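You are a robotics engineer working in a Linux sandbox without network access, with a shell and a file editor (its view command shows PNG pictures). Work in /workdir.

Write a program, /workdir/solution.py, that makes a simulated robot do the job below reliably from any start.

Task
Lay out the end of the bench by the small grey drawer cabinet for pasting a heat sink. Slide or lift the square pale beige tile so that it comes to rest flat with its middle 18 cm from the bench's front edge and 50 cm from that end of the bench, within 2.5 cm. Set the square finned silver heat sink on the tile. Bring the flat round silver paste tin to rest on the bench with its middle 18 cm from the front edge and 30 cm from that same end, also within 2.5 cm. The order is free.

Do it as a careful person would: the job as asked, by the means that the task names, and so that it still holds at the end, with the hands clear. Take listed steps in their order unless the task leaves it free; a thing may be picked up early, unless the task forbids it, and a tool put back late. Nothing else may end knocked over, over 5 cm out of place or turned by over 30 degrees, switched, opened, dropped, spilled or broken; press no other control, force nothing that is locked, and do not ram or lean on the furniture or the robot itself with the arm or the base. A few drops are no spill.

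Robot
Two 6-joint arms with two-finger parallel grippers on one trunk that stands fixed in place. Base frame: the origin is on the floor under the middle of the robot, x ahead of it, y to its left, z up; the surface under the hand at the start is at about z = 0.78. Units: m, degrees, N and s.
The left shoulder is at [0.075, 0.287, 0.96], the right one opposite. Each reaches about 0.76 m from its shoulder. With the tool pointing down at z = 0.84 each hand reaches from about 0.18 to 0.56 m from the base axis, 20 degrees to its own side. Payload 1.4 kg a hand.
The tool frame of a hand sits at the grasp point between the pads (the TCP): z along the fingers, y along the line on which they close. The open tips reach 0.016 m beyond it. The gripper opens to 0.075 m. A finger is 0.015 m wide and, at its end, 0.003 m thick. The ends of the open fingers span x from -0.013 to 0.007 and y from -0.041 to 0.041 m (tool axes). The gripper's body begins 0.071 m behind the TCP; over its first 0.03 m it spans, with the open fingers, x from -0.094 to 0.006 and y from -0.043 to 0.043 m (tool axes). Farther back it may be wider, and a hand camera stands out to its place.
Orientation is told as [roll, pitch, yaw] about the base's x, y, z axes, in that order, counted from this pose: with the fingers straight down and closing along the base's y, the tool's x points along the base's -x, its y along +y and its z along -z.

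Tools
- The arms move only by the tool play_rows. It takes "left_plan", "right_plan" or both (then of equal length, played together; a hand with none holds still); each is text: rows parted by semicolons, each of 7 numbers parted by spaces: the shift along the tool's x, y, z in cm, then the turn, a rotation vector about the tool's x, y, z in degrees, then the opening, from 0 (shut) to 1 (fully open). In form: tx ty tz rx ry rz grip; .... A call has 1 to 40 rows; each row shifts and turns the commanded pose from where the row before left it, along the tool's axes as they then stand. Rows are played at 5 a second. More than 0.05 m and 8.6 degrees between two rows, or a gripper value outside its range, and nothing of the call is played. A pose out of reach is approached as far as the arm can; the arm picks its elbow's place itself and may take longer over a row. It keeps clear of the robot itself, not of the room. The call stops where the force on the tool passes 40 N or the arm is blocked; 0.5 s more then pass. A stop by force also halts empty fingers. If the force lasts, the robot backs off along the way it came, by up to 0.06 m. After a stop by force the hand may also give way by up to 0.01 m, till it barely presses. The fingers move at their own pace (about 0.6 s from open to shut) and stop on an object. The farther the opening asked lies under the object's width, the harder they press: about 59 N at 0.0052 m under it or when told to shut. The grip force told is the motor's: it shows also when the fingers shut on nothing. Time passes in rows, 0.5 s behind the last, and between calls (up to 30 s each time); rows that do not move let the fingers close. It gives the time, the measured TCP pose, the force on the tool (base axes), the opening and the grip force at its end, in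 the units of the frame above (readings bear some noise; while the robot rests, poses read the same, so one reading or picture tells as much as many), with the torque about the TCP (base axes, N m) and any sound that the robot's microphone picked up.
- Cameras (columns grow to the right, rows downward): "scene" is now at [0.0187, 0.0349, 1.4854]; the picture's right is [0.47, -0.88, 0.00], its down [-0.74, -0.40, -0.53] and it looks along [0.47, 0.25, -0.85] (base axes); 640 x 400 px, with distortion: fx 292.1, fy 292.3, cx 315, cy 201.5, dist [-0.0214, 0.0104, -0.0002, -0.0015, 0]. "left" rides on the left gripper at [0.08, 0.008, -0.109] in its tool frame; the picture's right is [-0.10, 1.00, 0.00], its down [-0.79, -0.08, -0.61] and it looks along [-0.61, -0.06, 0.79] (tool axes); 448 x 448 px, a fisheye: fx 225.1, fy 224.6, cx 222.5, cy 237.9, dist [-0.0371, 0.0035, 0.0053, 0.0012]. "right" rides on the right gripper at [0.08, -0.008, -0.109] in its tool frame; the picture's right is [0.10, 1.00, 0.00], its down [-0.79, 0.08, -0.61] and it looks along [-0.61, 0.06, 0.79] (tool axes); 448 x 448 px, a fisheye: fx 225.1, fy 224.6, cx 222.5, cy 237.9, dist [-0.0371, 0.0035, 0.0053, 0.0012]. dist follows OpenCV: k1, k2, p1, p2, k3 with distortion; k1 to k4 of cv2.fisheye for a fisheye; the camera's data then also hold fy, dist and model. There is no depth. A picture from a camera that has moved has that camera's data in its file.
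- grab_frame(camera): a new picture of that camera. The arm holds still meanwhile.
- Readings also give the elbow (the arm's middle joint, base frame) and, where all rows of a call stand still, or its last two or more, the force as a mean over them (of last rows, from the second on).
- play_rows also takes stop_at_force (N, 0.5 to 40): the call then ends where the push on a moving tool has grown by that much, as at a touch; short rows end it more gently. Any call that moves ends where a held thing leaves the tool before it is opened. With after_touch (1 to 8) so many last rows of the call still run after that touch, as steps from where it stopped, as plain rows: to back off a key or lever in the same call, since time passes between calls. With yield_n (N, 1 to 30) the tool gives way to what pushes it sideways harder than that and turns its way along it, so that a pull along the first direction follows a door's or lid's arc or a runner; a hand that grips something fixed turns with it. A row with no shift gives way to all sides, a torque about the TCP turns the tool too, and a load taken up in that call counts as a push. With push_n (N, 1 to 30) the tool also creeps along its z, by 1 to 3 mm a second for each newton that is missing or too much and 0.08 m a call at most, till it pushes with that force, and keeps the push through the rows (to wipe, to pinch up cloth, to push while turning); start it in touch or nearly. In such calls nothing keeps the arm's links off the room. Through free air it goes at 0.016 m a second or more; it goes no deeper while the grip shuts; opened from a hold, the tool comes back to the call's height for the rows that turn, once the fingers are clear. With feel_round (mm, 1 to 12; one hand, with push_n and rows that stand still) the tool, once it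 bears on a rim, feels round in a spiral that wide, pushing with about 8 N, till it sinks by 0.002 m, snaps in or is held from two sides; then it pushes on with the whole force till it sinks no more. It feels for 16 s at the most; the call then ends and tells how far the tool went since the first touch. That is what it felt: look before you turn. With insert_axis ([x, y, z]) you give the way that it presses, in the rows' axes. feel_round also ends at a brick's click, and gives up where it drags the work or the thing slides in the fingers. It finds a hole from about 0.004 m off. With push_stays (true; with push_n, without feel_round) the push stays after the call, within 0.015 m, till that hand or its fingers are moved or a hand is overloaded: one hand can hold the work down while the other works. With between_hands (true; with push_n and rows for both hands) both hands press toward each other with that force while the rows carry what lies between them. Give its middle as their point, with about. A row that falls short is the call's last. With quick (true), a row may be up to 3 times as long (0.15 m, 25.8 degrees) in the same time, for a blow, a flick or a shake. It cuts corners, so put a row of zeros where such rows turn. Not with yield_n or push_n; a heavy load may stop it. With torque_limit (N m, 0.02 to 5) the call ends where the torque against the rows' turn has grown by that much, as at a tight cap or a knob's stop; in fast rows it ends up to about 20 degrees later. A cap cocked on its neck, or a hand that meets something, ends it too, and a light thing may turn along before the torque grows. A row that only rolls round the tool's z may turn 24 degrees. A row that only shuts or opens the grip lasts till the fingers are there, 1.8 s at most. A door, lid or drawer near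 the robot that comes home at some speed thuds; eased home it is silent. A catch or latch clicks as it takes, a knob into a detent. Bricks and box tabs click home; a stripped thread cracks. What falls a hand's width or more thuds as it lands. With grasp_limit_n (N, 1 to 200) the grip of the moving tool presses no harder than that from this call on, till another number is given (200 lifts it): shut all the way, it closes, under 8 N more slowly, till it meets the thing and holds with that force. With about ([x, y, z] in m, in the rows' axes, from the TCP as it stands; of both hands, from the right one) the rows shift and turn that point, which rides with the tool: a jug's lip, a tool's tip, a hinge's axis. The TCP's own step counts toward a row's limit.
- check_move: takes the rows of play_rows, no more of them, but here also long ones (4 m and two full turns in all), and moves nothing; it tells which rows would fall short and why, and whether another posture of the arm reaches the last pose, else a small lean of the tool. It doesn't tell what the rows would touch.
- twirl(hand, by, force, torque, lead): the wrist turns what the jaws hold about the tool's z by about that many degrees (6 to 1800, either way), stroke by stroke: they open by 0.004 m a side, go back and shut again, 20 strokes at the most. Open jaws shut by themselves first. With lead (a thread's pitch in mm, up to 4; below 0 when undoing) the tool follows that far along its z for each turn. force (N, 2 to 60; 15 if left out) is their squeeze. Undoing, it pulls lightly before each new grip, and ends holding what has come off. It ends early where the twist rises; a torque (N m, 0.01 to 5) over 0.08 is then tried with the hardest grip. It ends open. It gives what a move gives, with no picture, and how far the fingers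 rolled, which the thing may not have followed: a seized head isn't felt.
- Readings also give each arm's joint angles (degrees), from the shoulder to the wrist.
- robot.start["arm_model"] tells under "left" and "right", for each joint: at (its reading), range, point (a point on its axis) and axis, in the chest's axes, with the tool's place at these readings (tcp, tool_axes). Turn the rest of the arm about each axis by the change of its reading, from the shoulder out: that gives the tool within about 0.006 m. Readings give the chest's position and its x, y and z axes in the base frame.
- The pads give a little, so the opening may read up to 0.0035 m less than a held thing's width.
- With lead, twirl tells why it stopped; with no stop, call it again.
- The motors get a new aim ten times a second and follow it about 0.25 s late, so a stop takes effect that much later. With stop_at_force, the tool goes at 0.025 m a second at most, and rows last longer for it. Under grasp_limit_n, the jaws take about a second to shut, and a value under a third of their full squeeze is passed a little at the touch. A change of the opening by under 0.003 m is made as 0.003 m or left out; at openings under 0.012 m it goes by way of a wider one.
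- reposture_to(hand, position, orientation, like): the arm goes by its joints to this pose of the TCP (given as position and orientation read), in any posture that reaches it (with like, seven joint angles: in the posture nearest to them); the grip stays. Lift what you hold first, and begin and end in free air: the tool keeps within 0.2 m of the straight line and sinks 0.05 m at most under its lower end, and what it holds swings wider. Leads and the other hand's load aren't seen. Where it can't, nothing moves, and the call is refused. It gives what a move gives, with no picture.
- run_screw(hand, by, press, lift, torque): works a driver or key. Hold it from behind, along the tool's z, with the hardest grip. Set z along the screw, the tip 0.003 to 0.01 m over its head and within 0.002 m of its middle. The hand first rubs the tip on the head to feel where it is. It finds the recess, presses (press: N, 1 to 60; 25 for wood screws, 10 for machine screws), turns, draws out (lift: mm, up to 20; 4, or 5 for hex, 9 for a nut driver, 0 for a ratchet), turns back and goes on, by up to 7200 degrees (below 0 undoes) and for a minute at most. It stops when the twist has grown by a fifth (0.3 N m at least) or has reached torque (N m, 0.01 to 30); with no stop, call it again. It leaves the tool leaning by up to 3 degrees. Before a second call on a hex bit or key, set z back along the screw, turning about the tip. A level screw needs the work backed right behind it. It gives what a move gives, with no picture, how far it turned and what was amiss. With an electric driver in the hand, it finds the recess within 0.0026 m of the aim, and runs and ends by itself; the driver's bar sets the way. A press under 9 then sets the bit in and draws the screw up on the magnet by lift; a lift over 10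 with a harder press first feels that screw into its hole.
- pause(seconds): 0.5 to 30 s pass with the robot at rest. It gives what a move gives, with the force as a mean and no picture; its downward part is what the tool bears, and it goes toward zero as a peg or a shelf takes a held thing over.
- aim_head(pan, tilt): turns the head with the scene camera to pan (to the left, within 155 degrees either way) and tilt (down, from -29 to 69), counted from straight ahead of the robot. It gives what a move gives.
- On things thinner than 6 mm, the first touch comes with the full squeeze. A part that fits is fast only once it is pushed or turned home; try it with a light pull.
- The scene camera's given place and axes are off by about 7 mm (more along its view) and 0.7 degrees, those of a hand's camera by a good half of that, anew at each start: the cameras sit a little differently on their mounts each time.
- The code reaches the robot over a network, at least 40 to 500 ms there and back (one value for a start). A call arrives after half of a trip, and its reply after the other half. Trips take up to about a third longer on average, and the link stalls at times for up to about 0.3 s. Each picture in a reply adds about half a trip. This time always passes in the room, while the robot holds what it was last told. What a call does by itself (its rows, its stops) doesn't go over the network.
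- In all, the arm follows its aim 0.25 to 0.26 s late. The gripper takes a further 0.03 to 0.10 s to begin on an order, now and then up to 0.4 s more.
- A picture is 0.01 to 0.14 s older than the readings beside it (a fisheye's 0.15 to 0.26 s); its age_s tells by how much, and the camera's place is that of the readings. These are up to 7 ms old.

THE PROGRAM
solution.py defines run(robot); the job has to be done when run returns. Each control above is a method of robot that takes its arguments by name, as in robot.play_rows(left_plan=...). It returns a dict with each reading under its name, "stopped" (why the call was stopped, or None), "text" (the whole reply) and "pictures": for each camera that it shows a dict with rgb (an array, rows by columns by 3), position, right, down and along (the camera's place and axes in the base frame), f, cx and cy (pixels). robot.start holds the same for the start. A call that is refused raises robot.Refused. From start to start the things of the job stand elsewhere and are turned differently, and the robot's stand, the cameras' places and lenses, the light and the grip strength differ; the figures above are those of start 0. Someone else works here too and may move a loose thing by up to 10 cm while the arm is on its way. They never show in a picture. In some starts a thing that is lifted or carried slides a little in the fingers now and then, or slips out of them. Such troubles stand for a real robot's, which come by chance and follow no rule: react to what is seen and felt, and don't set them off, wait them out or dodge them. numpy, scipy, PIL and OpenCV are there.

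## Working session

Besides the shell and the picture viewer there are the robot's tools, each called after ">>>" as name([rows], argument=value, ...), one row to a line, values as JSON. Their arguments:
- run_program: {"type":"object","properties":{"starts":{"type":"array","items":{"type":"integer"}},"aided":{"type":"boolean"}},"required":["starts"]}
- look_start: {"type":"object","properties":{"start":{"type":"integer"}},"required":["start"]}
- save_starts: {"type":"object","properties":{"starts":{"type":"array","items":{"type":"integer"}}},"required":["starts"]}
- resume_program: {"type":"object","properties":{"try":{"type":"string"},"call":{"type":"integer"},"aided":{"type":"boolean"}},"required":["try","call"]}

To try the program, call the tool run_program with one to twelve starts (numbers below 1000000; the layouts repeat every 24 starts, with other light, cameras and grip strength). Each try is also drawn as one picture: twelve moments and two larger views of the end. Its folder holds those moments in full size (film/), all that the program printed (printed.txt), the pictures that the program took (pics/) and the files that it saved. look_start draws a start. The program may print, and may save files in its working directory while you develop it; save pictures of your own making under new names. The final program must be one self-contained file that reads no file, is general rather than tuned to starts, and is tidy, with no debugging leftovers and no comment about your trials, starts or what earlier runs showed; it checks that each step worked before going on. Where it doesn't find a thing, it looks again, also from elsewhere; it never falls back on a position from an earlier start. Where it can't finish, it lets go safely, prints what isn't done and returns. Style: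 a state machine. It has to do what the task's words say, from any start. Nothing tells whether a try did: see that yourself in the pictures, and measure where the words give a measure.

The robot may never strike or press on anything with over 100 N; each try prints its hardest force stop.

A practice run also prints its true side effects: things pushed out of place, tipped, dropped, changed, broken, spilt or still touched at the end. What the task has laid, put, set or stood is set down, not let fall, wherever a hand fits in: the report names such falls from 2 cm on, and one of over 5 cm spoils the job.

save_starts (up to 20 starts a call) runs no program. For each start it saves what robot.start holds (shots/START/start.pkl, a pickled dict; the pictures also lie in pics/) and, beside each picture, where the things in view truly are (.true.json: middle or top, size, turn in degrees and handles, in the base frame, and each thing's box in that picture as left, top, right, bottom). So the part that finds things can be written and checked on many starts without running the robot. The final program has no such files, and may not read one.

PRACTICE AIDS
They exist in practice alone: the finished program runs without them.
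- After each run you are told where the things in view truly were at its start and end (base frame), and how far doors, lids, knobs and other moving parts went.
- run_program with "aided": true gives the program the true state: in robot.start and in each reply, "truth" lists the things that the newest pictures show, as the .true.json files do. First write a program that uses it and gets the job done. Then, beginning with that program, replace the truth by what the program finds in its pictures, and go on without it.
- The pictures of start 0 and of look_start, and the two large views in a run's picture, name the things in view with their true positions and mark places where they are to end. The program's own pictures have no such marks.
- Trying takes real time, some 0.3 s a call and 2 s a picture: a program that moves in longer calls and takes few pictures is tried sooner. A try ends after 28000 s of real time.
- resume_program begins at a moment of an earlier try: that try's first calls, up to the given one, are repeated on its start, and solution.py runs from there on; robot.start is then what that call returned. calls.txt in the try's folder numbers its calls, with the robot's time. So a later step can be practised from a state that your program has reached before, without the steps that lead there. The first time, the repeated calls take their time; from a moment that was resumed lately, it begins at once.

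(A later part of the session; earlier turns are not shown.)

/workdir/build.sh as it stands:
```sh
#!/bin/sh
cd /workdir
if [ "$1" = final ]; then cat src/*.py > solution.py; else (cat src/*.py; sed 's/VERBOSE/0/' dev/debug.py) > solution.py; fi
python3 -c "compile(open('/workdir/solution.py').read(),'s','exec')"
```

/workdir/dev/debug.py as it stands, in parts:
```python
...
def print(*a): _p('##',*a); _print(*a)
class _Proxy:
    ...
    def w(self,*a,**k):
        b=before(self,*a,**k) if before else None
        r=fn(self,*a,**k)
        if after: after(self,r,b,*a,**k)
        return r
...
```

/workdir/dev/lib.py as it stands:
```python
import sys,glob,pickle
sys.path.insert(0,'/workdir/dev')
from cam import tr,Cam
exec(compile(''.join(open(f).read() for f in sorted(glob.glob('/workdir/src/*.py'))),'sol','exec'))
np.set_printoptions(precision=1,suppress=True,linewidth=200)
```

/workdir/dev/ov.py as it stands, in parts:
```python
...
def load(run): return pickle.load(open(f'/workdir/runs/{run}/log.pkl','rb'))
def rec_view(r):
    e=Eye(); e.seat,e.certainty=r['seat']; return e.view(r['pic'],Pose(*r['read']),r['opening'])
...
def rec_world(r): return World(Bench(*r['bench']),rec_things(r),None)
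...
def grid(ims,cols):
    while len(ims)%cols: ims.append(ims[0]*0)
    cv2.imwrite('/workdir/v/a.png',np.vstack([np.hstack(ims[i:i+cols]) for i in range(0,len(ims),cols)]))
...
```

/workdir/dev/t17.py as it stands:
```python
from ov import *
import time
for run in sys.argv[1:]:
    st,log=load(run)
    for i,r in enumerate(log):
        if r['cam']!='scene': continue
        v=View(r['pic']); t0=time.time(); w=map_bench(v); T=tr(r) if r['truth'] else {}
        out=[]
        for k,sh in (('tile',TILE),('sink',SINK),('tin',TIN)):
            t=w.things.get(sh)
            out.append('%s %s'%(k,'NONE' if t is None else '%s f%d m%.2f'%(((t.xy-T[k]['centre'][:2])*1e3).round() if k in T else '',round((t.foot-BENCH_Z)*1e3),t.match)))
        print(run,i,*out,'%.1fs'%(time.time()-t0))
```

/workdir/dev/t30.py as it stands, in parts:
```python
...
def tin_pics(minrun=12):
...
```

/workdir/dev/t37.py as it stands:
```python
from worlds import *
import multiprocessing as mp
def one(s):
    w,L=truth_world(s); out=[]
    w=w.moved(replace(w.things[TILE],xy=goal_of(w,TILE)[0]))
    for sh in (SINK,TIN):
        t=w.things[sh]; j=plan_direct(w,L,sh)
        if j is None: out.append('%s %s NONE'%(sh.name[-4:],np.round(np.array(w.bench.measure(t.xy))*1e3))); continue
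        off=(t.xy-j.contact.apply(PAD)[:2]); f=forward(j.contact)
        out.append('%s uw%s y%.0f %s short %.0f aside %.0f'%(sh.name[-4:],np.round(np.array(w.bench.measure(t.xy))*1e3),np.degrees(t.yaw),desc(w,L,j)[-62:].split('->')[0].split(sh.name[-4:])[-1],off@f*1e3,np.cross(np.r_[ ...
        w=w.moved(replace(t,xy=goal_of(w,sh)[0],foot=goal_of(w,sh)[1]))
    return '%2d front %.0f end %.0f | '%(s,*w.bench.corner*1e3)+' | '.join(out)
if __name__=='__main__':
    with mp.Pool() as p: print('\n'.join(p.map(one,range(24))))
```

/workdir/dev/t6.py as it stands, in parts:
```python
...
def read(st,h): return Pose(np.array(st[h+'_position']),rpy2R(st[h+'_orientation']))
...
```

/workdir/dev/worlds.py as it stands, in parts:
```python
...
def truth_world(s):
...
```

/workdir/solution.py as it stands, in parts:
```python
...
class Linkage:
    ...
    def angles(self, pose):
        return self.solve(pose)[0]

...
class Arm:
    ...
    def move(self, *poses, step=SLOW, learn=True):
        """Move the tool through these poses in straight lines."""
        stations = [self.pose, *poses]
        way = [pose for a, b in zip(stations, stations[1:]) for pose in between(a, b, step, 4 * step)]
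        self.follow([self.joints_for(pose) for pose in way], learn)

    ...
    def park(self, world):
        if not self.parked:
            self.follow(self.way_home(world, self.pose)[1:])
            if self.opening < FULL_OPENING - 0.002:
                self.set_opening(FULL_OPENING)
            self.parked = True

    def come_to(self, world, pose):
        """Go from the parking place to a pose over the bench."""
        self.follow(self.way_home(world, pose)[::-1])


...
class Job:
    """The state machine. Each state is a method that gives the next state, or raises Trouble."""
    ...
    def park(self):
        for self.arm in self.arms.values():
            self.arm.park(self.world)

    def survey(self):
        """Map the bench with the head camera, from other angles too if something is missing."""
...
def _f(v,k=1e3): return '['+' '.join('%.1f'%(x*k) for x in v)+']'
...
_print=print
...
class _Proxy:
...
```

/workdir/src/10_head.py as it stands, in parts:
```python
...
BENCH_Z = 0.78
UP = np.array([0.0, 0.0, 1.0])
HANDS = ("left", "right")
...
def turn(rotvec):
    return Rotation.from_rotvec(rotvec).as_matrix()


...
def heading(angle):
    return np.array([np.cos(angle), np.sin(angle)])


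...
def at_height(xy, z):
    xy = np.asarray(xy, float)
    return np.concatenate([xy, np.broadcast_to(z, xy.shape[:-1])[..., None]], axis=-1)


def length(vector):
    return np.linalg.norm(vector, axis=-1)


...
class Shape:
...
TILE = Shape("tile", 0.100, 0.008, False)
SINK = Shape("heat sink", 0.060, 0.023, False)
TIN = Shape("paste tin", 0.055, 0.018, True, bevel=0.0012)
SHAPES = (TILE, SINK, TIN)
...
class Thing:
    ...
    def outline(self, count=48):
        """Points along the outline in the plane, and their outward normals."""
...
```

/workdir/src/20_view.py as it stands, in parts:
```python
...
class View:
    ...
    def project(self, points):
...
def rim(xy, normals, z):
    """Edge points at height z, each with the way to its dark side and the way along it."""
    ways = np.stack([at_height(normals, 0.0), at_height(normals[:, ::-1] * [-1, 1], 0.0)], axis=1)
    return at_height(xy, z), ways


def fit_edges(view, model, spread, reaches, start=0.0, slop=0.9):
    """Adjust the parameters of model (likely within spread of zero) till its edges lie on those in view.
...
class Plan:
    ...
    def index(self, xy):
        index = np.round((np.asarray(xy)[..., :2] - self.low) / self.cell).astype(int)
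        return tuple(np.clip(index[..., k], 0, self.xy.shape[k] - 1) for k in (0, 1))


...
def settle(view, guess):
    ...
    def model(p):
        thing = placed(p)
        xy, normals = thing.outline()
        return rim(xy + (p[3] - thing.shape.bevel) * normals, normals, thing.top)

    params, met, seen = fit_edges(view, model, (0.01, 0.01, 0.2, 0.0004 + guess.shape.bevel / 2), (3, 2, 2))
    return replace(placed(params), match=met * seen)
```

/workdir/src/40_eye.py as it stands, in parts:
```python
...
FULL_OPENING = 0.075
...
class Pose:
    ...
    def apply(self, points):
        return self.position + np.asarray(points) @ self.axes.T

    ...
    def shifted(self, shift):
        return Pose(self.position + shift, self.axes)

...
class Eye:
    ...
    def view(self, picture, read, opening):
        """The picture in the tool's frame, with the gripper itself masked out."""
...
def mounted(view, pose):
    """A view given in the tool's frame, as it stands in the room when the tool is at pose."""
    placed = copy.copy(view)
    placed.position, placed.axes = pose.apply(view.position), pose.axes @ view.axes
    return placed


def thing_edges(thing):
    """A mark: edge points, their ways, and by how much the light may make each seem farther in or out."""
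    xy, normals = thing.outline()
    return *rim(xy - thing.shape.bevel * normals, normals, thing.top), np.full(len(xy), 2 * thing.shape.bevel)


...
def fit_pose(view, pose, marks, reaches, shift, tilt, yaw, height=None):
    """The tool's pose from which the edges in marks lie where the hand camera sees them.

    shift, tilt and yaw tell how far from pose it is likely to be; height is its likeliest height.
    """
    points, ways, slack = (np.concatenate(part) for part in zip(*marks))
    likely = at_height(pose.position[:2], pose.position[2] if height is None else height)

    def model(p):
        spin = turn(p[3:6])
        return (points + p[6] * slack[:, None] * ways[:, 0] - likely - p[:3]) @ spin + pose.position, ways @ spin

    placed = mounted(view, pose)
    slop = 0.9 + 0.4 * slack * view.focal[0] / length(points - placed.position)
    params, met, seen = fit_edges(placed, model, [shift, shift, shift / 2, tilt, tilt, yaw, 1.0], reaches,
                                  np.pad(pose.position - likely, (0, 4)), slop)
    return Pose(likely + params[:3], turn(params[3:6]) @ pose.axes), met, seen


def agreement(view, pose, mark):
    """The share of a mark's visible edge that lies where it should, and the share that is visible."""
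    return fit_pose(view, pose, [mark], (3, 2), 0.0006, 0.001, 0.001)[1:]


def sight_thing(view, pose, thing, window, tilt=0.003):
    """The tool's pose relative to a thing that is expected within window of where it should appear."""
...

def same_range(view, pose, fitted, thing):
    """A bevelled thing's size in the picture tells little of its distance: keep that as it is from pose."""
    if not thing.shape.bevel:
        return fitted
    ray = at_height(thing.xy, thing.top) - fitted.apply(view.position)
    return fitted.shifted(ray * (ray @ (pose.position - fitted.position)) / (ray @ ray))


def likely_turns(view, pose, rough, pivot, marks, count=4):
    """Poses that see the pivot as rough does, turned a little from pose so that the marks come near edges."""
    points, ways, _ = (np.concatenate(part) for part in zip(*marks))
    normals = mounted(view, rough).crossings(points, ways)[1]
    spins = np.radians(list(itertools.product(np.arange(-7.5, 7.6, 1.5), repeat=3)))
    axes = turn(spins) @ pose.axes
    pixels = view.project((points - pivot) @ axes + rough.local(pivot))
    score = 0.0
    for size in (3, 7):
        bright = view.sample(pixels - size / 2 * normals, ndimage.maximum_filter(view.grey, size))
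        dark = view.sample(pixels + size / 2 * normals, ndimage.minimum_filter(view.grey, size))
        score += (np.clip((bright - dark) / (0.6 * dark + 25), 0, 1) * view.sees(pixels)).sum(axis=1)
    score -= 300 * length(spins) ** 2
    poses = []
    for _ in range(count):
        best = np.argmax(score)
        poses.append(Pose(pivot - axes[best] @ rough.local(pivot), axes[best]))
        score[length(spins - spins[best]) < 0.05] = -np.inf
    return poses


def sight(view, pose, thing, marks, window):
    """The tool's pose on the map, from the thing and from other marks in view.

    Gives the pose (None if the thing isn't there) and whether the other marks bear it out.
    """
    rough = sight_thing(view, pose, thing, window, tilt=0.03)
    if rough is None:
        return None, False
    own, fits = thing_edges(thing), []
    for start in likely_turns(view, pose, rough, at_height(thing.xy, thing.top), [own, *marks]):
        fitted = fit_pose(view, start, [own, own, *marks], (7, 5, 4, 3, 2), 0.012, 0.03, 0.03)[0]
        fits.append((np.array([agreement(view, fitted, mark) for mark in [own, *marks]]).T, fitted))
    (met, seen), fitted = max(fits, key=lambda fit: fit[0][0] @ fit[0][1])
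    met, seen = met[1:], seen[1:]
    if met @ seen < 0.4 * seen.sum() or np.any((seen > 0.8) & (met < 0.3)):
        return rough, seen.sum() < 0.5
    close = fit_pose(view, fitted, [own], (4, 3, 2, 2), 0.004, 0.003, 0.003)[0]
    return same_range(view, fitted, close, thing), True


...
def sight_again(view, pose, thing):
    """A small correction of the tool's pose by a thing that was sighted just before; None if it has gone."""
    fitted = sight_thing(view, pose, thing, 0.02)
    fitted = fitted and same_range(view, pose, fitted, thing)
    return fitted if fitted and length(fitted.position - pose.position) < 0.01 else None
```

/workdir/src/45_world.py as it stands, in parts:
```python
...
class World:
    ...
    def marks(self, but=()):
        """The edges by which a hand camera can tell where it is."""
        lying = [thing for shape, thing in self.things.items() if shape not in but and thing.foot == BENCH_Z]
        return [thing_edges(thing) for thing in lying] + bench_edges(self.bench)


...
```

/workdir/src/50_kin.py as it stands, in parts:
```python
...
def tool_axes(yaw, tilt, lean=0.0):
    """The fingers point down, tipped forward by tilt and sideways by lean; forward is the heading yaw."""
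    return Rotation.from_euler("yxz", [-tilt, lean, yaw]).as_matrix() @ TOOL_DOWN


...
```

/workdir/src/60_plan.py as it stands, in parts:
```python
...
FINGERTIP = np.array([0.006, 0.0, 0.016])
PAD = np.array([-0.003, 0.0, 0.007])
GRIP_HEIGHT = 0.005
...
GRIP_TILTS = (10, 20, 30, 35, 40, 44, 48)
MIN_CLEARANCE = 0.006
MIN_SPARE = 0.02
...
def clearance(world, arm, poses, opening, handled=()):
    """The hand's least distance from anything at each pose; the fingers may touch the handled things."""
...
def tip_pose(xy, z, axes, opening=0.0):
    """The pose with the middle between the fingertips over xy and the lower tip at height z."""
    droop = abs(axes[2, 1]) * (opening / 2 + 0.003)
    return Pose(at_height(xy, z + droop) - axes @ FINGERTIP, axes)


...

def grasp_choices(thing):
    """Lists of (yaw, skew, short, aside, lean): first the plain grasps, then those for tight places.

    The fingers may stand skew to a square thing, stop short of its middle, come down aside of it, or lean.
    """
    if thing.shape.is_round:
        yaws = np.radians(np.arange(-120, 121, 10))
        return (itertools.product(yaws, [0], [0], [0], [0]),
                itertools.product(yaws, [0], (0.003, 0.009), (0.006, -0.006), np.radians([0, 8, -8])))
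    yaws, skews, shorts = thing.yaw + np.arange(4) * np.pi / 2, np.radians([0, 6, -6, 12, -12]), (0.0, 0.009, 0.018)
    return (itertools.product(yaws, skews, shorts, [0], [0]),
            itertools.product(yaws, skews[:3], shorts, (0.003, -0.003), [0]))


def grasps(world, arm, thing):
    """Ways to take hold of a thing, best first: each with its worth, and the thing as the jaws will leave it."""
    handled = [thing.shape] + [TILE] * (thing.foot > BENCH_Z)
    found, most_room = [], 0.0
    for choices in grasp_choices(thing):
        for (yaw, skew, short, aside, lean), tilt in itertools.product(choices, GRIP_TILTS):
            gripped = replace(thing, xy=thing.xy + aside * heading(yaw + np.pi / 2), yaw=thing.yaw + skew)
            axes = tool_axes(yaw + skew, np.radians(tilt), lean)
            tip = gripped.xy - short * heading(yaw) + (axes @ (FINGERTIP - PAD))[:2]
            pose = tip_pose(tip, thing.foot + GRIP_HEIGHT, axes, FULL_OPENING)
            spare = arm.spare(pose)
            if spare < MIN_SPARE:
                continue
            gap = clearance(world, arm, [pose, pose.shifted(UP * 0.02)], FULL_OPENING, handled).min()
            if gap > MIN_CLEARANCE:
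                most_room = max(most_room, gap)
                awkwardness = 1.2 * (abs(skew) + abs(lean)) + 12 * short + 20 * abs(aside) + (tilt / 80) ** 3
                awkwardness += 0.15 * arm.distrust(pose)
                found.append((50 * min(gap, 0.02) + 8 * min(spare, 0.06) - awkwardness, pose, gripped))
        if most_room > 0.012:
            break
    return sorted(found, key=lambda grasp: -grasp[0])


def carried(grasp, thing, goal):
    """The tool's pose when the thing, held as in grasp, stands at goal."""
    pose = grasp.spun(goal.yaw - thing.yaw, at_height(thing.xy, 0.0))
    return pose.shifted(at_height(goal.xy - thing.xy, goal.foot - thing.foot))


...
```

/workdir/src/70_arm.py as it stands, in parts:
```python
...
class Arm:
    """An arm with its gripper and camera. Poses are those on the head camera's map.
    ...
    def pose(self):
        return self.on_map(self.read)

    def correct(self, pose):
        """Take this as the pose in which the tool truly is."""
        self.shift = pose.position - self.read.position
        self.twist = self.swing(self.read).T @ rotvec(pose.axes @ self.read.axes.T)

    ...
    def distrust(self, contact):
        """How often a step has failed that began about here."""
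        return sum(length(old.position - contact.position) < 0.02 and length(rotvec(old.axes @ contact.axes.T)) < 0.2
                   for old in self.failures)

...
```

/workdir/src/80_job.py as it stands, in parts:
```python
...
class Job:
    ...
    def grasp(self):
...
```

```bash
cd /workdir && python3 dev/t17.py 025_start48 025_start57 | head -5 ; cd dev && python3 t27.py > /tmp/t27_before.txt; head -12 /tmp/t27_before.txt; cd .. && python3 - <<'E'
def sub(p,a,b,n=1):
    s=open(p).read(); assert s.count(a)>=1,(p,a); 
    if n==1: assert s.count(a)==1,(p,a,s.count(a))
    open(p,'w').write(s.replace(a,b))
sub('src/10_head.py','TIN = Shape("paste tin", 0.055, 0.018, True, bevel=0.0012)','TIN = Shape("paste tin", 0.055, 0.018, True, bevel=0.0009)')
sub('src/20_view.py','''        return rim(xy + (p[3] - thing.shape.bevel) * normals, normals, thing.top)

    params, met, seen = fit_edges(view, model, (0.01, 0.01, 0.2, 0.0004 + guess.shape.bevel / 2), (3, 2, 2))''',
'''        return rim(xy + p[3] * normals, normals, thing.top)

    params, met, seen = fit_edges(view, model, (0.01, 0.01, 0.2, 0.0004 + guess.shape.bevel / 2), (3, 2, 2))''')
sub('src/40_eye.py','''    """A mark: edge points, their ways, and by how much the light may make each seem farther in or out."""
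    xy, normals = thing.outline()
    return *rim(xy - thing.shape.bevel * normals, normals, thing.top), np.full(len(xy), 2 * thing.shape.bevel)
''','''    """A mark: edge points, their ways, and the width of the bevel at each."""
    xy, normals = thing.outline()
    return *rim(xy, normals, thing.top), np.full(len(xy), thing.shape.bevel)
''')
sub('src/40_eye.py','''    shift, tilt and yaw tell how far from pose it is likely to be; height is its likeliest height.
    """
    points, ways, slack = (np.concatenate(part) for part in zip(*marks))
    likely = at_height(pose.position[:2], pose.position[2] if height is None else height)

    def model(p):
        spin = turn(p[3:6])
        return (points + p[6] * slack[:, None] * ways[:, 0] - likely - p[:3]) @ spin + pose.position, ways @ spin

    placed = mounted(view, pose)
    slop = 0.9 + 0.4 * slack * view.focal[0] / length(points - placed.position)
    params, met, seen = fit_edges(placed, model, [shift, shift, shift / 2, tilt, tilt, yaw, 1.0], reaches,
                                  np.pad(pose.position - likely, (0, 4)), slop)
    return Pose(likely + params[:3], turn(params[3:6]) @ pose.axes), met, seen
''','''    shift, tilt and yaw tell how far from pose it is likely to be; height is its likeliest height.
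    A bevel is as bright as the top when seen from above, and dark when seen from low down.
    """
    points, ways, bevel = (np.concatenate(part) for part in zip(*marks))
    placed = mounted(view, pose)
    ranges = length(placed.position - points)
    inset = bevel * np.interp((placed.position[2] - points[:, 2]) / ranges, (0.26, 0.57), (1, 0))
    points = points - inset[:, None] * ways[:, 0]
    likely = at_height(pose.position[:2], pose.position[2] if height is None else height)

    def model(p):
        spin = turn(p[3:])
        return (points - likely - p[:3]) @ spin + pose.position, ways @ spin

    params, met, seen = fit_edges(placed, model, [shift, shift, shift / 2, tilt, tilt, yaw], reaches,
                                  np.pad(pose.position - likely, (0, 3)), 0.9 + bevel * view.focal[0] / ranges)
    return Pose(likely + params[:3], turn(params[3:]) @ pose.axes), met, seen
''')
s=open('src/40_eye.py').read()
s=s[:s.index('def same_range')]+s[s.index('def likely_turns'):]
open('src/40_eye.py','w').write(s)
sub('src/40_eye.py','''    close = fit_pose(view, fitted, [own], (4, 3, 2, 2), 0.004, 0.003, 0.003)[0]
    return same_range(view, fitted, close, thing), True
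''','''    return fit_pose(view, fitted, [own], (4, 3, 2, 2), 0.004, 0.003, 0.003)[0], True
''')
sub('src/40_eye.py','''    fitted = fitted and same_range(view, pose, fitted, thing)
''','')
E
python3 dev/t17.py 025_start48 025_start57 | head -5; cd dev; python3 t27.py | head -12
```

```text
025_start48 0 tile [3. 6.] f0 m1.00 sink [1. 6.] f0 m1.00 tin [3. 7.] f0 m1.00 1.0s
025_start48 3 tile [4. 6.] f0 m1.00 sink [1. 6.] f0 m1.00 tin [3. 7.] f0 m1.00 0.9s
025_start48 13 tile [5. 5.] f0 m1.00 sink [1. 6.] f0 m1.00 tin [3. 7.] f0 m1.00 1.1s
025_start48 18 tile [4. 5.] f0 m0.65 sink [4. 6.] f8 m0.48 tin [3. 7.] f0 m1.00 1.1s
025_start48 21 tile [4. 5.] f0 m0.65 sink [3. 6.] f8 m0.48 tin [3. 6.] f0 m0.99 1.1s
254 notile []
on, missed []
true 96 maxerr 4.8
   020_start41 60 m 0.25 err 2 off 2 share 0.00
   020_start41 63 m 0.25 err 1 off 2 share 0.00
   023_start13 42 m 0.41 err 1 off 4 share 0.00
   023_start13 39 m 0.41 err 1 off 4 share 0.00
   016_start34 36 m 0.41 err 1 off 5 share 0.00
   016_start34 32 m 0.41 err 1 off 4 share 0.00
false 2 of 158
   013_start24 36 m 0.73 err 6 off 92 share 1.00
   013_start24 39 m 0.73 err 6 off 92 share 1.00
025_start48 0 tile [3. 6.] f0 m1.00 sink [1. 6.] f0 m1.00 tin [3. 7.] f0 m1.00 1.0s
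025_start48 3 tile [4. 6.] f0 m1.00 sink [1. 6.] f0 m1.00 tin [3. 7.] f0 m1.00 1.2s
025_start48 13 tile [5. 5.] f0 m1.00 sink [1. 6.] f0 m1.00 tin [3. 7.] f0 m1.00 1.2s
025_start48 18 tile [4. 5.] f0 m0.65 sink [4. 6.] f8 m0.48 tin [3. 7.] f0 m1.00 1.2s
025_start48 21 tile [4. 5.] f0 m0.65 sink [3. 6.] f8 m0.48 tin [3. 6.] f0 m0.99 1.3s
254 notile []
on, missed []
true 96 maxerr 4.8
   020_start41 60 m 0.25 err 2 off 2 share 0.00
   020_start41 63 m 0.25 err 1 off 2 share 0.00
   023_start13 42 m 0.41 err 1 off 4 share 0.00
   023_start13 39 m 0.41 err 1 off 4 share 0.00
   016_start34 36 m 0.41 err 1 off 5 share 0.00
   016_start34 32 m 0.41 err 1 off 4 share 0.00
false 2 of 158
   013_start24 36 m 0.73 err 6 off 92 share 1.00
   013_start24 39 m 0.73 err 6 off 92 share 1.00
```

```bash
cd /workdir/dev && cat ov.py | head -40 && cat > t39.py <<'E'
from t30 import *
import types
from multiprocessing import Pool
def work(run_list):
    run,P=run_list; st,log=load(run); out=[]
    arms={h:Arm(types.SimpleNamespace(start=st),h) for h in HANDS}
    for _,i,k,tilt in P:
        if k>1: continue
        r=log[i]; v=rec_view(r); w=rec_world(r); tin=w.things[TIN]; a=arms[r['cam']]; a.read=Pose(*r['read'])
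        if k==0:
            pose,ok=sight(v,Pose(*r['pose']),tin,w.marks([TIN]),0.05)
            line='%s %d t%d '%(run,i,tilt)
            if pose is None: out.append((line+'NONE',None)); line=None; continue
            a.correct(pose); line+='ok' if ok else 'DOUBT'
        elif line:
            f=sight_thing(v,a.pose,tin,0.02)
            if f is None: out.append((line+' again NONE',None)); continue
            ray=at_height(tin.xy,tin.top)-f.apply(v.position); ray/=length(ray); d=f.position-a.pose.position; old=f.position-Pose(*r['pose']).position
            out.append((line+' d %s along %.1f | vs old prior %s  met %.2f'%(d*1e3,d@ray*1e3,old*1e3,agreement(v,f,thing_edges(tin))[0]),(length(d),d@ray,d[2])))
    return out
if __name__=='__main__':
    by={}
    for p in tin_pics(): by.setdefault(p[0],[]).append(p)
    with Pool(2) as pl: R=sum(pl.map(work,list(by.items())),[])
    for l,x in R:
        if x is None or x[0]>0.005 or 'DOUBT' in l: print(l)
    X=np.array([x for l,x in R if x])*1e3; print(len(X),'mean',X.mean(0),'sd',X.std(0),'max',np.abs(X).max(0))
E
time python3 t39.py
```

```text
from lib import *
SH={s.name:s for s in (TILE,SINK,TIN)}
def load(run): return pickle.load(open(f'/workdir/runs/{run}/log.pkl','rb'))
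def rec_view(r):
    e=Eye(); e.seat,e.certainty=r['seat']; return e.view(r['pic'],Pose(*r['read']),r['opening'])
def rec_things(r): return {SH[n]:Thing(SH[n],*v) for n,v in r['things'].items()}
def rec_world(r): return World(Bench(*r['bench']),rec_things(r),None)
def draw(v,pose,marks,opening,k=2,crop=None):
    im=cv2.resize(v.rgb.astype(np.uint8)[...,::-1],None,fx=k,fy=k,interpolation=cv2.INTER_CUBIC)
    m=mounted(v,pose)
    for pts,*_ in marks:
        for p in m.project(pts): cv2.circle(im,tuple(np.clip(np.round((p+.5)*k-.5),-9999,9999).astype(int).tolist()),1,(0,0,255),-1)
    for p in v.project(finger_edges(opening)[0]): cv2.circle(im,tuple(np.round((p+.5)*k-.5).astype(int).tolist()),1,(0,255,0),-1)
    return im if crop is None else im[int(crop[1]*k):int(crop[3]*k),int(crop[0]*k):int(crop[2]*k)]
def grid(ims,cols):
    while len(ims)%cols: ims.append(ims[0]*0)
    cv2.imwrite('/workdir/v/a.png',np.vstack([np.hstack(ims[i:i+cols]) for i in range(0,len(ims),cols)]))
if __name__=='__main__':
    ims=[]
    for a in sys.argv[1:]:
        if '_' in a: st,log=load(a); continue
        r=log[int(a)]; v=rec_view(r); w=rec_world(r)
        ims.append(draw(v,Pose(*r['pose']),[thing_edges(t) for t in w.things.values()]+bench_edges(w.bench),r['opening'],k=1.25,crop=(0,30,448,370)))
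    grid(ims,min(3,len(ims)))
012_start27 27 t10 ok d [-0.5  6.1 -2. ] along -2.0 | vs old prior [-0.2  2.  -5.3]  met 0.99
012_start28 11 t20 ok d [ 0.7 -7.1 -7.7] along 10.4 | vs old prior [ 0.1 -5.8 -7. ]  met 1.00
013_start29 24 t20 ok d [ 3.7  0.6 -4.2] along 5.6 | vs old prior [ 4.2  0.7 -4.3]  met 0.87
013_start29 27 t20 ok d [ 3.8  0.1 -5.2] along 6.3 | vs old prior [ 5.1  0.3 -5.3]  met 0.82
013_start31 29 t30 ok d [ 3.7 -4.4 -4.4] along 7.2 | vs old prior [ 2.7 -4.6 -2. ]  met 0.78
016_start30 34 t30 ok d [ 8.7 -2.3 -7.3] along 11.1 | vs old prior [10.9 -3.5 -5.6]  met 0.90
016_start35 20 t40 ok d [ 4.7 -1.5 -1.4] along 4.9 | vs old prior [ 5.1 -1.7 -1.4]  met 0.99
016_start36 19 t30 ok d [ 0.8 -8.2 -8.3] along 11.4 | vs old prior [  2.4 -11.8  -9. ]  met 0.94
017_start38 28 t20 ok d [-0.5 -3.7 -5.4] along 6.4 | vs old prior [-0.1 -5.2 -5.8]  met 0.94
019_start37 4 t30 ok d [ 5.1 -1.7 -3. ] along 5.8 | vs old prior [ 2.4 -1.5 -1.9]  met 0.94
021_start37 31 t30 ok d [ 5.3 -1.9 -1.8] along 5.6 | vs old prior [ 0.   0.3 -0.9]  met 0.83
021_start43 33 t20 ok d [ 0.9 -6.2 -4.3] along 7.3 | vs old prior [-3.2 -3.3 -2.1]  met 0.96
021_start44 21 t30 ok d [ 6.9 -3.7 -4.6] along 8.9 | vs old prior [ 8.2 -4.2 -5.1]  met 0.94
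021_start46 42 t20 ok d [ 5.1 -5.  -6.2] along 9.5 | vs old prior [ 2.8 -3.9 -5.1]  met 0.96
022_start13 31 t30 ok d [ 1.5 -2.7 -4.8] along 5.1 | vs old prior [ 2.7 -4.  -5.8]  met 0.77
022_start2 28 t35 ok d [ 7.9  0.2 -4.7] along 9.2 | vs old prior [ 9.8  0.2 -5.1]  met 0.83
023_start13 40 t30 ok d [ 1.9 -2.4 -5.1] along 5.3 | vs old prior [ 3.2 -3.8 -5.7]  met 0.79
42 mean [ 5.3  3.9 -1.8] sd [2.4 3.5 3. ] max [11.7 11.4  8.3]
real	0m8.770s
user	0m14.795s
sys	0m1.703s
```

```bash
cd /workdir/dev && cat > t40.py <<'E'
from t30 import *
import types
ims=[]
for run,i in (('012_start28',11),('016_start30',34),('016_start36',19),('021_start46',42),('022_start2',28),('021_start44',21)):
    st,log=load(run); a=None
    for k in (i-1,i):
        r=log[k]; v=rec_view(r); w=rec_world(r); tin=w.things[TIN]; a=a or Arm(types.SimpleNamespace(start=st),r['cam']); a.read=Pose(*r['read'])
        if k<i: prior=Pose(*r['pose']); f=sight(v,prior,tin,w.marks([TIN]),0.05)[0]; a.correct(f)
        else: prior=a.pose; f=sight_thing(v,prior,tin,0.02)
        m=mounted(v,f); c=m.project(at_height(tin.xy,tin.top-.004)); K=3; x0,y0=int(c[0])-65,int(c[1])-55
        rgb=(255*(v.rgb/255)**0.8).astype(np.uint8)[y0:y0+110,x0:x0+130]
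        im=cv2.resize(rgb[...,::-1],None,fx=K,fy=K,interpolation=cv2.INTER_CUBIC)
        for p in m.project(at_height(tin.outline(24)[0],tin.top)): cv2.circle(im,tuple(np.round((p-[x0,y0]+.5)*K-.5).astype(int).tolist()),1,(0,0,255),-1)
        for p in m.project(at_height(tin.outline(24)[0],tin.foot)): cv2.circle(im,tuple(np.round((p-[x0,y0]+.5)*K-.5).astype(int).tolist()),1,(0,255,0),-1)
        d=m.position-at_height(tin.xy,tin.top)
        cv2.putText(im,f'{run} {k} el{np.degrees(np.arcsin(d[2]/length(d))):.0f} r{length(d)*1e3:.0f}',(4,14),0,0.5,(0,255,255),1); ims.append(im)
grid(ims,4)
E
python3 t40.py
```

```text
Traceback (most recent call last):
  File "/workdir/dev/t40.py", line 7, in <module>
    r=log[k]; v=rec_view(r); w=rec_world(r); tin=w.things[TIN]; a=a or Arm(types.SimpleNamespace(start=st),r['cam']); a.read=Pose(*r['read'])
                ~~~~~~~~^^^
  File "/workdir/dev/ov.py", line 5, in rec_view
    e=Eye(); e.seat,e.certainty=r['seat']; return e.view(r['pic'],Pose(*r['read']),r['opening'])
                                ~^^^^^^^^
KeyError: 'seat'
```

View /workdir/v/a.png

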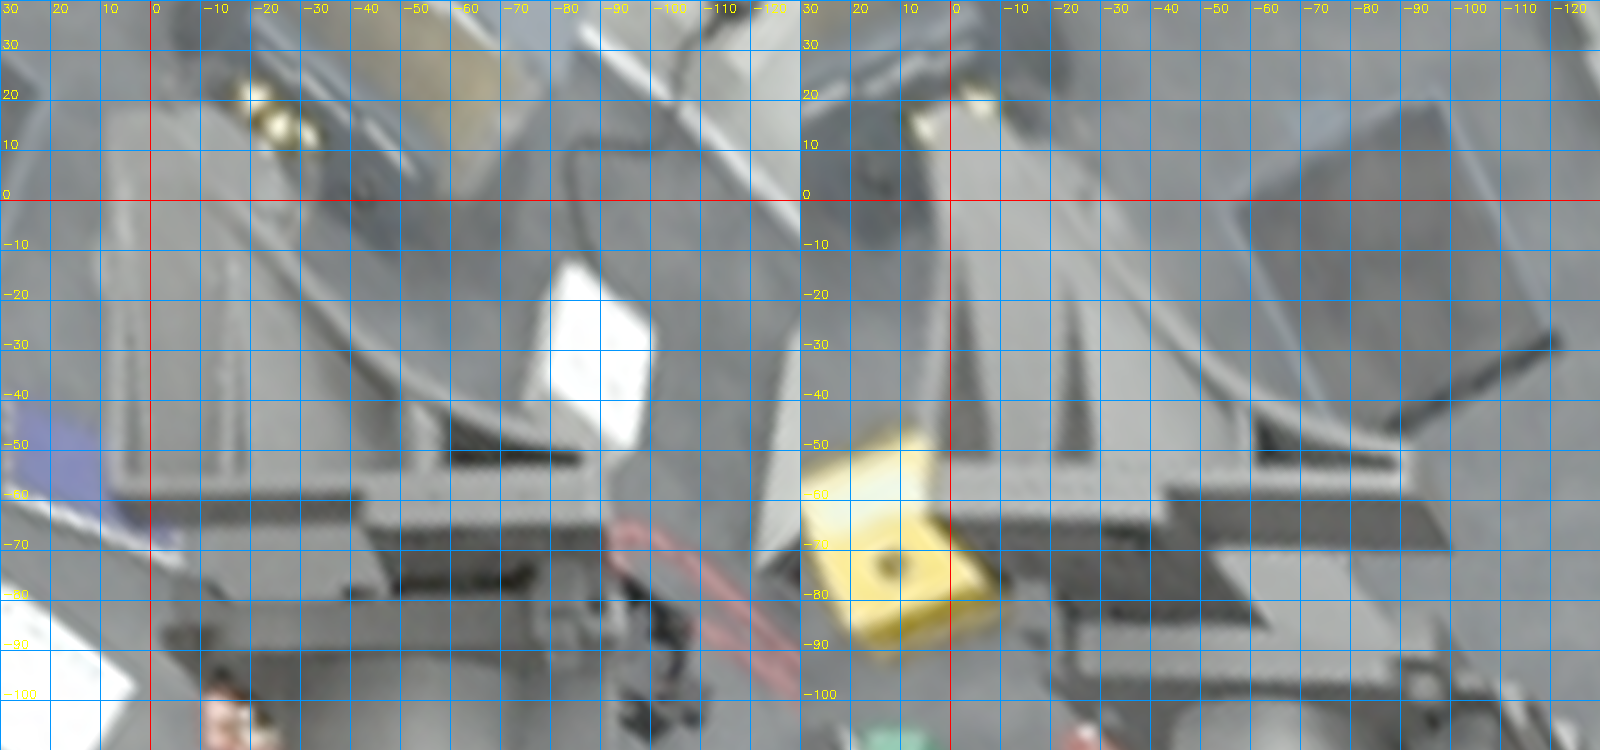

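```bash
cd /workdir/dev && sed -i 's/for k in (i-1,i):/for k in (i,i+1):/; s/if k<i:/if k==i:/' t40.py && python3 t40.py
```

```text
(no output)
```

View /workdir/v/a.png

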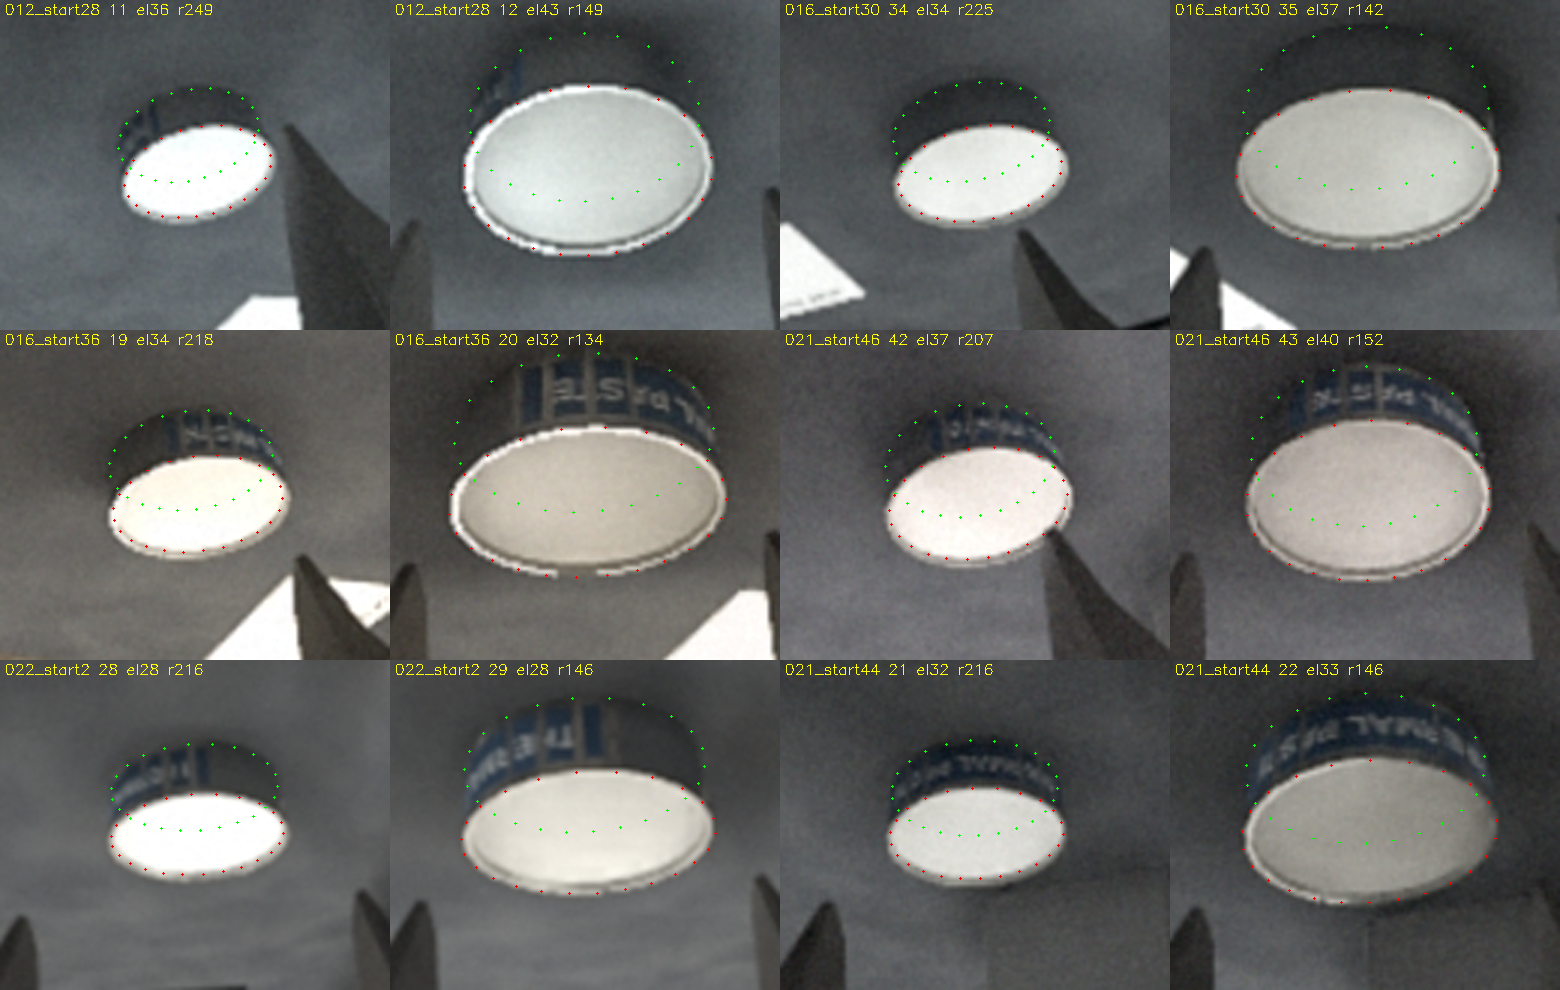

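```bash
cd /workdir && cat >> /tmp/sub.py <<'E'
def sub(p,a,b):
    p='/workdir/src/'+p; s=open(p).read(); assert s.count(a)==1,(p,a,s.count(a)); open(p,'w').write(s.replace(a,b))
E
python3 - <<'E'
exec(open('/tmp/sub.py').read())
sub('40_eye.py','''    A bevel is as bright as the top when seen from above, and dark when seen from low down.
''','''    A bevel is as bright as the top from close above, but merges with the dark side from afar or from low down.
''')
sub('40_eye.py','''    inset = bevel * np.interp((placed.position[2] - points[:, 2]) / ranges, (0.26, 0.57), (1, 0))
    points = points - inset[:, None] * ways[:, 0]
''','''    dark = np.maximum(np.interp((placed.position[2] - points[:, 2]) / ranges, (0.26, 0.57), (1, 0)),
                      np.interp(ranges, (0.15, 0.19), (0, 0.8)))
    points = points - (dark * bevel)[:, None] * ways[:, 0]
''')
sub('40_eye.py','< 0.01 else None','< 0.012 else None')
E
cd dev && sed -i 's/x\[0\]>0.005/x[0]>0.005 or int(l.split()[2][1:])>=44/' t39.py && python3 t39.py
```

```text
012_start27 27 t10 ok d [-3.2  8.2  0.2] along -4.2 | vs old prior [ 0.6  1.4 -5.7]  met 0.99
012_start28 11 t20 ok d [ 0.  -5.3 -7. ] along 8.4 | vs old prior [ 0.2 -6.  -7.3]  met 1.00
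013_start24 37 t48 ok d [0.1 2.8 1. ] along 1.6 | vs old prior [-0.9  3.5  0.9]  met 0.96
013_start25 20 t20 ok d [-2.   0.5 -4.8] along 2.3 | vs old prior [ 2.5 -6.1 -8.7]  met 1.00
016_start30 34 t30 ok d [ 5.  -3.  -5.6] along 8.0 | vs old prior [11.4 -3.6 -6. ]  met 0.92
016_start33 20 t48 ok d [0.7 2.9 1.5] along 1.3 | vs old prior [-6.3 -0.9  4.7]  met 0.98
016_start34 33 t30 ok d [ 0.4 -7.  -4.9] along 8.0 | vs old prior [-1.5 -5.6 -4. ]  met 0.79
016_start36 19 t30 ok d [-0.3 -5.2 -6.6] along 7.8 | vs old prior [  2.6 -11.9  -9.1]  met 0.94
017_start38 28 t20 ok d [-0.8 -3.8 -6.4] along 7.1 | vs old prior [-0.1 -5.6 -6.2]  met 0.94
017_start39 20 t20 ok d [-2.7  5.7  1.8] along -4.7 | vs old prior [ -1.3 -12.3 -10.6]  met 0.96
017_start40 19 t44 ok d [2.  2.5 1.1] along 1.9 | vs old prior [4.3 1.2 0.5]  met 0.93
017_start41 56 t44 ok d [ 1.7 -1.4  1.1] along 0.8 | vs old prior [-1.5 -3.3  2.6]  met 0.96
017_start41 59 t44 ok d [ 1.4 -3.4  1.5] along -0.1 | vs old prior [-4.8 -3.6  3.5]  met 0.97
019_start37 1 t30 DOUBT d [-2.  2.  4.] along -4.4 | vs old prior [-4.9  0.9  4. ]  met 0.95
020_start41 61 t44 ok d [ 1.7 -1.7  1.6] along 0.6 | vs old prior [ 0.1 -0.8  1.9]  met 0.97
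021_start37 34 t30 ok d [-0.2  4.9  2.8] along -5.7 | vs old prior [ 0.8 -8.7 -7.5]  met 0.95
021_start41 32 t44 ok d [ 1.4 -0.6  2. ] along 0.6 | vs old prior [-0.2  0.2  2.4]  met 0.95
021_start43 33 t20 ok d [-1.9 -3.9 -2.8] along 3.8 | vs old prior [-2.6 -3.3 -2.3]  met 0.94
021_start44 21 t30 ok d [ 4.1 -2.8 -4. ] along 6.1 | vs old prior [ 7.7 -4.  -4.6]  met 0.94
021_start45 22 t44 ok d [ 3.5 -0.4  1. ] along 2.8 | vs old prior [3.5 0.8 0.3]  met 0.94
021_start46 42 t20 ok d [ 2.6 -3.7 -5.3] along 6.8 | vs old prior [ 3.  -3.8 -5. ]  met 0.98
022_start13 34 t20 ok d [-3.8  7.   1.6] along -5.4 | vs old prior [  0.4 -11.4 -11.6]  met 0.93
022_start2 28 t35 ok d [ 4.9 -0.1 -4.3] along 6.3 | vs old prior [ 8.6  0.2 -4.3]  met 0.83
023_start17 39 t44 ok d [3.9 0.1 1. ] along 3.1 | vs old prior [4.4 0.2 0.9]  met 0.90
025_start48 19 t48 ok d [1.2 1.8 0.1] along 2.1 | vs old prior [-4.8 -4.4  3.1]  met 0.98
025_start57 20 t48 ok d [2.8 0.9 2.3] along 2.1 | vs old prior [ 7.8  0.7 -0.3]  met 0.97
025_start57 25 t48 ok d [ 1.1 -1.   2.7] along -0.1 | vs old prior [6.2 0.2 0.6]  met 0.98
025_start57 30 t48 ok d [ 2.1 -0.   1.3] along 1.5 | vs old prior [ 1.5 -0.3  1.4]  met 0.98
42 mean [ 4.7  1.9 -1. ] sd [2.  3.6 3.1] max [8.8 8.4 7. ]
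```

```bash
cd /workdir && python3 - <<'E'
exec(open('/tmp/sub.py').read())
s=open('/workdir/src/60_plan.py').read()
old=s[s.index('def grasp_choices'):s.index('def carried')]
new='''def grasp_choices(thing):
    """Lists of (yaw, tilt, skew, short, aside, lean): first the plain grasps, then those for tight places.

    The fingers may stand skew to a square thing, stop short of its middle, come down aside of it, or lean.
    """
    if thing.shape.is_round:
        return (itertools.product(np.radians(np.arange(-120, 121, 10)), GRIP_TILTS, [0], [0], [0], [0]),
                itertools.product(np.radians(np.arange(-90, 91, 5)), GRIP_TILTS[-2:], [0], (0.002, 0.006),
                                  (0.005, -0.005), np.radians([0, 4, -4, 8, -8])))
    yaws, skews, shorts = thing.yaw + np.arange(4) * np.pi / 2, np.radians([0, 6, -6, 12, -12]), (0.0, 0.009, 0.018)
    return (itertools.product(yaws, GRIP_TILTS, skews, shorts, [0], [0]),
            itertools.product(yaws, GRIP_TILTS, skews[:3], shorts, (0.003, -0.003), [0]))


def grasps(world, arm, thing):
    """Ways to take hold of a thing, best first: each with its worth, and the thing as the jaws will leave it."""
    handled = [thing.shape] + [TILE] * (thing.foot > BENCH_Z)
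    found, most_room = [], 0.0
    for choices in grasp_choices(thing):
        for yaw, tilt, skew, short, aside, lean in choices:
            gripped = replace(thing, xy=thing.xy + aside * heading(yaw + np.pi / 2), yaw=thing.yaw + skew)
            axes = tool_axes(yaw + skew, np.radians(tilt), lean)
            tip = gripped.xy - short * heading(yaw) + (axes @ (FINGERTIP - PAD))[:2]
            pose = tip_pose(tip, thing.foot + GRIP_HEIGHT - 0.025 * abs(lean), axes, FULL_OPENING)
            spare = arm.spare(pose)
            if spare < MIN_SPARE:
                continue
            gap = clearance(world, arm, [pose, pose.shifted(UP * 0.02)], FULL_OPENING, handled).min()
            if gap > MIN_CLEARANCE:
                most_room = max(most_room, gap)
                awkwardness = 1.2 * abs(skew) + 2.5 * abs(lean) + 12 * short + 20 * abs(aside) + (tilt / 80) ** 3
                awkwardness += 0.25 * arm.distrust(pose)
                found.append((50 * min(gap, 0.02) + 8 * min(spare, 0.06) - awkwardness, pose, gripped))
        if most_room > 0.012:
            break
    return sorted(found, key=lambda grasp: -grasp[0])


'''
sub('60_plan.py',old,new)
E
cd dev; python3 t37.py | awk -F'|' '{print $1 $3}' | grep -E "^ ?(0|9|11|16|17|21|23) "
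```

```text
 0 front 290 end 310   tin uw[332. 199.] y130 tin left yaw 50 tilt 48 lean -8 clr 12 sp 21  short 6 aside -5
 9 front 290 end 310   tin uw[316. 222.] y-18  left yaw 25 tilt 48 lean 0 clr 13 sp 61  short 6 aside -5
11 front 290 end 360   tin uw[268. 111.] y160 tin left yaw -0 tilt 44 lean 0 clr 18 sp 128  short 0 aside 0
16 front 290 end 310   tin uw[291. 238.] y82  left yaw 20 tilt 44 lean 0 clr 19 sp 65  short 0 aside -0
17 front 340 end 310   tin uw[290. 199.] y-170  left yaw 30 tilt 44 lean 0 clr 19 sp 24  short 0 aside 0
21 front 290 end 310   tin uw[292. 198.] y155  left yaw 40 tilt 44 lean 0 clr 25 sp 42  short 0 aside 0
23 front 290 end 310   tin uw[283. 215.] y34  left yaw 30 tilt 44 lean 0 clr 25 sp 63  short 0 aside 0
```

```bash
cd /workdir && cat > dev/e8.py <<'E'


def run(robot):
    p=_Proxy(robot); job=Job(p); p.job=job
    job.survey(); arm=job.arms['left']; w=job.world
    axes=tool_axes(np.radians(50),np.radians(48),np.radians(-8))
    base=Pose(np.array([0.56,-0.02,0.86]),axes); out=at_height(heading(np.radians(-32)),0.0)
    def at(sp):
        pose=base
        for _ in range(30): pose=pose.shifted(out*(arm.spare(pose)-sp))
        return pose
    arm.come_to(w,at(0.05))
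    for sp in (0.03,0.02,0.012,0.008,0.004,0.002,0.008,0.004):
        for dz in (0,):
            g=at(sp)
            try:
                for k in range(2):
                    arm.move(g); _print('sp %.0f'%(sp*1e3),_f(g.position),'err',_f(arm.pose.position-g.position),'elbow cmd %.1f read %.1f'%(np.degrees(arm.link.angles(arm.command)[2]),np.degrees(arm.link.angles(arm.read)[2])),p.last['left_joint angles'][3],p.last['left_wrist_force'])
            except Trouble as t: _print('sp',sp,t)
    arm.park(w)
E
./build.sh && cat dev/e8.py >> solution.py
```

```text
(no output)
```

>>> run_program(starts=[48], aided=true)

```text
start 48: the program crashed; ended at 13 s after 5 calls; force stops 0; side effects: none; picture: runs/028_start48/film.png
truly, at the start (base frame, m): ceramic tile middle [0.49, -0.008, 0.784], turned -57.0 degrees; repair bench middle [0.934, -1.06, 0.39], turned 180.0 degrees; spare heat sink middle [0.527, 0.193, 0.791], turned 118.0 degrees; thermal paste tin middle [0.622, 0.111, 0.789], turned 130.0 degrees; second left small parts cabinet drawer middle [0.655, 0.22, 0.955], slid to 0.0 (shut 0.0, open 0.125); top left small parts cabinet drawer middle [0.655, 0.22, 1.028], slid to 0.0 (shut 0.0, open 0.125); bottom left small parts cabinet drawer middle [0.655, 0.22, 0.809], slid to 0.0 (shut 0.0, open 0.125); job card middle [0.625, -0.11, 0.78], turned -99.0 degrees
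truly, at the end (base frame, m): ceramic tile middle [0.49, -0.008, 0.784], turned -57.0 degrees; repair bench middle [0.934, -1.06, 0.39], turned 180.0 degrees; spare heat sink middle [0.527, 0.193, 0.791], turned 118.0 degrees; thermal paste tin middle [0.622, 0.111, 0.789], turned 130.0 degrees
truly, parts that move: second left small parts cabinet drawer slides from 0 (shut) to 125 (open) mm: 0 at the start, 0 to 0 on the way, 0 at the end; top left small parts cabinet drawer slides from 0 (shut) to 125 (open) mm: 0 at the start, 0 to 0 on the way, 0 at the end; bottom left small parts cabinet drawer slides from 0 (shut) to 125 (open) mm: 0 at the start, 0 to 0 on the way, 0 at the end
Traceback (most recent call last):
  File "solution.py", line 1742, in run
    arm.come_to(w,at(0.05))
    ~~~~~~~~~~~^^^^^^^^^^^^
  File "solution.py", line 1330, in come_to
    self.follow(self.way_home(world, pose)[::-1])
    ~~~~~~~~~~~^^^^^^^^^^^^^^^^^^^^^^^^^^^^^^^^^^
  File "solution.py", line 1272, in follow
    self.play(commands[1:] + commands[-1:])
    ~~~~~~~~~^^^^^^^^^^^^^^^^^^^^^^^^^^^^^^
  File "solution.py", line 1263, in play
    raise Trouble(reply["stopped"] or "the arm fell short")
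<run_path>.Trouble: the arm fell short
```

```bash
cd /workdir && cat runs/028_start48/calls.txt | cut -c1-300 | tail -4; cd dev && python3 - <<'E'
from worlds import *
w,L=truth_world(0); arm=L['left']
axes=tool_axes(np.radians(50),np.radians(48),np.radians(-8))
base=Pose(np.array([0.56,-0.02,0.86]),axes); out=at_height(heading(np.radians(-32)),0.0)
for sp in (.05,.02,.004):
    pose=base
    for _ in range(30): pose=pose.shifted(out*(arm.spare(pose)-sp))
    print(pose.position*1e3,arm.spare(pose),np.degrees(arm.link.angles(pose)))
print(arm.link.links)
E
```

```text
2 8.4 s play_rows
3 9.9 s aim_head
4 10.1 s grab_frame
5 13.0 s play_rows
[-421.7  593.5  860. ] -0.10949367267553667 [ 157.2   10.1   -0.  -125.1  -43.   113.7]
[507.8  12.6 860. ] 0.020000000000000018 [-43.   29.2 -32.  -82.5  48.3 -94.5]
[522.5   3.4 860. ] 0.0040000000000000036 [-42.6  20.1 -14.3 -90.8  48.3 -93.9]
[np.float64(0.02001249769718911), np.float64(0.26403196830702746), np.float64(0.25226436522844525), np.float64(0.07397372051882425)]
```

```bash
cd /workdir && sed -i 's/tool_axes(np.radians(50)/tool_axes(np.radians(38)/; s/\[0.56,-0.02,0.86\]/[0.58,-0.01,0.83]/' dev/e8.py && cd dev && python3 - <<'E'
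from worlds import *
w,L=truth_world(0); arm=L['left']
axes=tool_axes(np.radians(38),np.radians(48),np.radians(-8))
base=Pose(np.array([0.58,-0.01,0.83]),axes); out=at_height(heading(np.radians(-32)),0.0)
for sp in (.05,.02,.002):
    pose=base
    for _ in range(30): pose=pose.shifted(out*(arm.spare(pose)-sp))
    print(pose.position*1e3,arm.spare(pose),np.degrees(arm.link.angles(pose)),clearance(w,arm,[pose],.075))
E
cd .. ; ./build.sh && cat dev/e8.py >> solution.py
```

```text
[534.1  18.7 830. ] 0.050000000000000044 [-39.9  34.9 -50.9 -53.6  45.  -72.9] [0.]
[560.7   2.1 830. ] 0.020000000000000018 [-39.4  25.1 -32.  -62.2  44.8 -72.3] [0.]
[576.5  -7.8 830. ] 0.0020000000000000018 [-39.2  14.1 -10.1 -72.9  44.7 -72. ] [0.]
```

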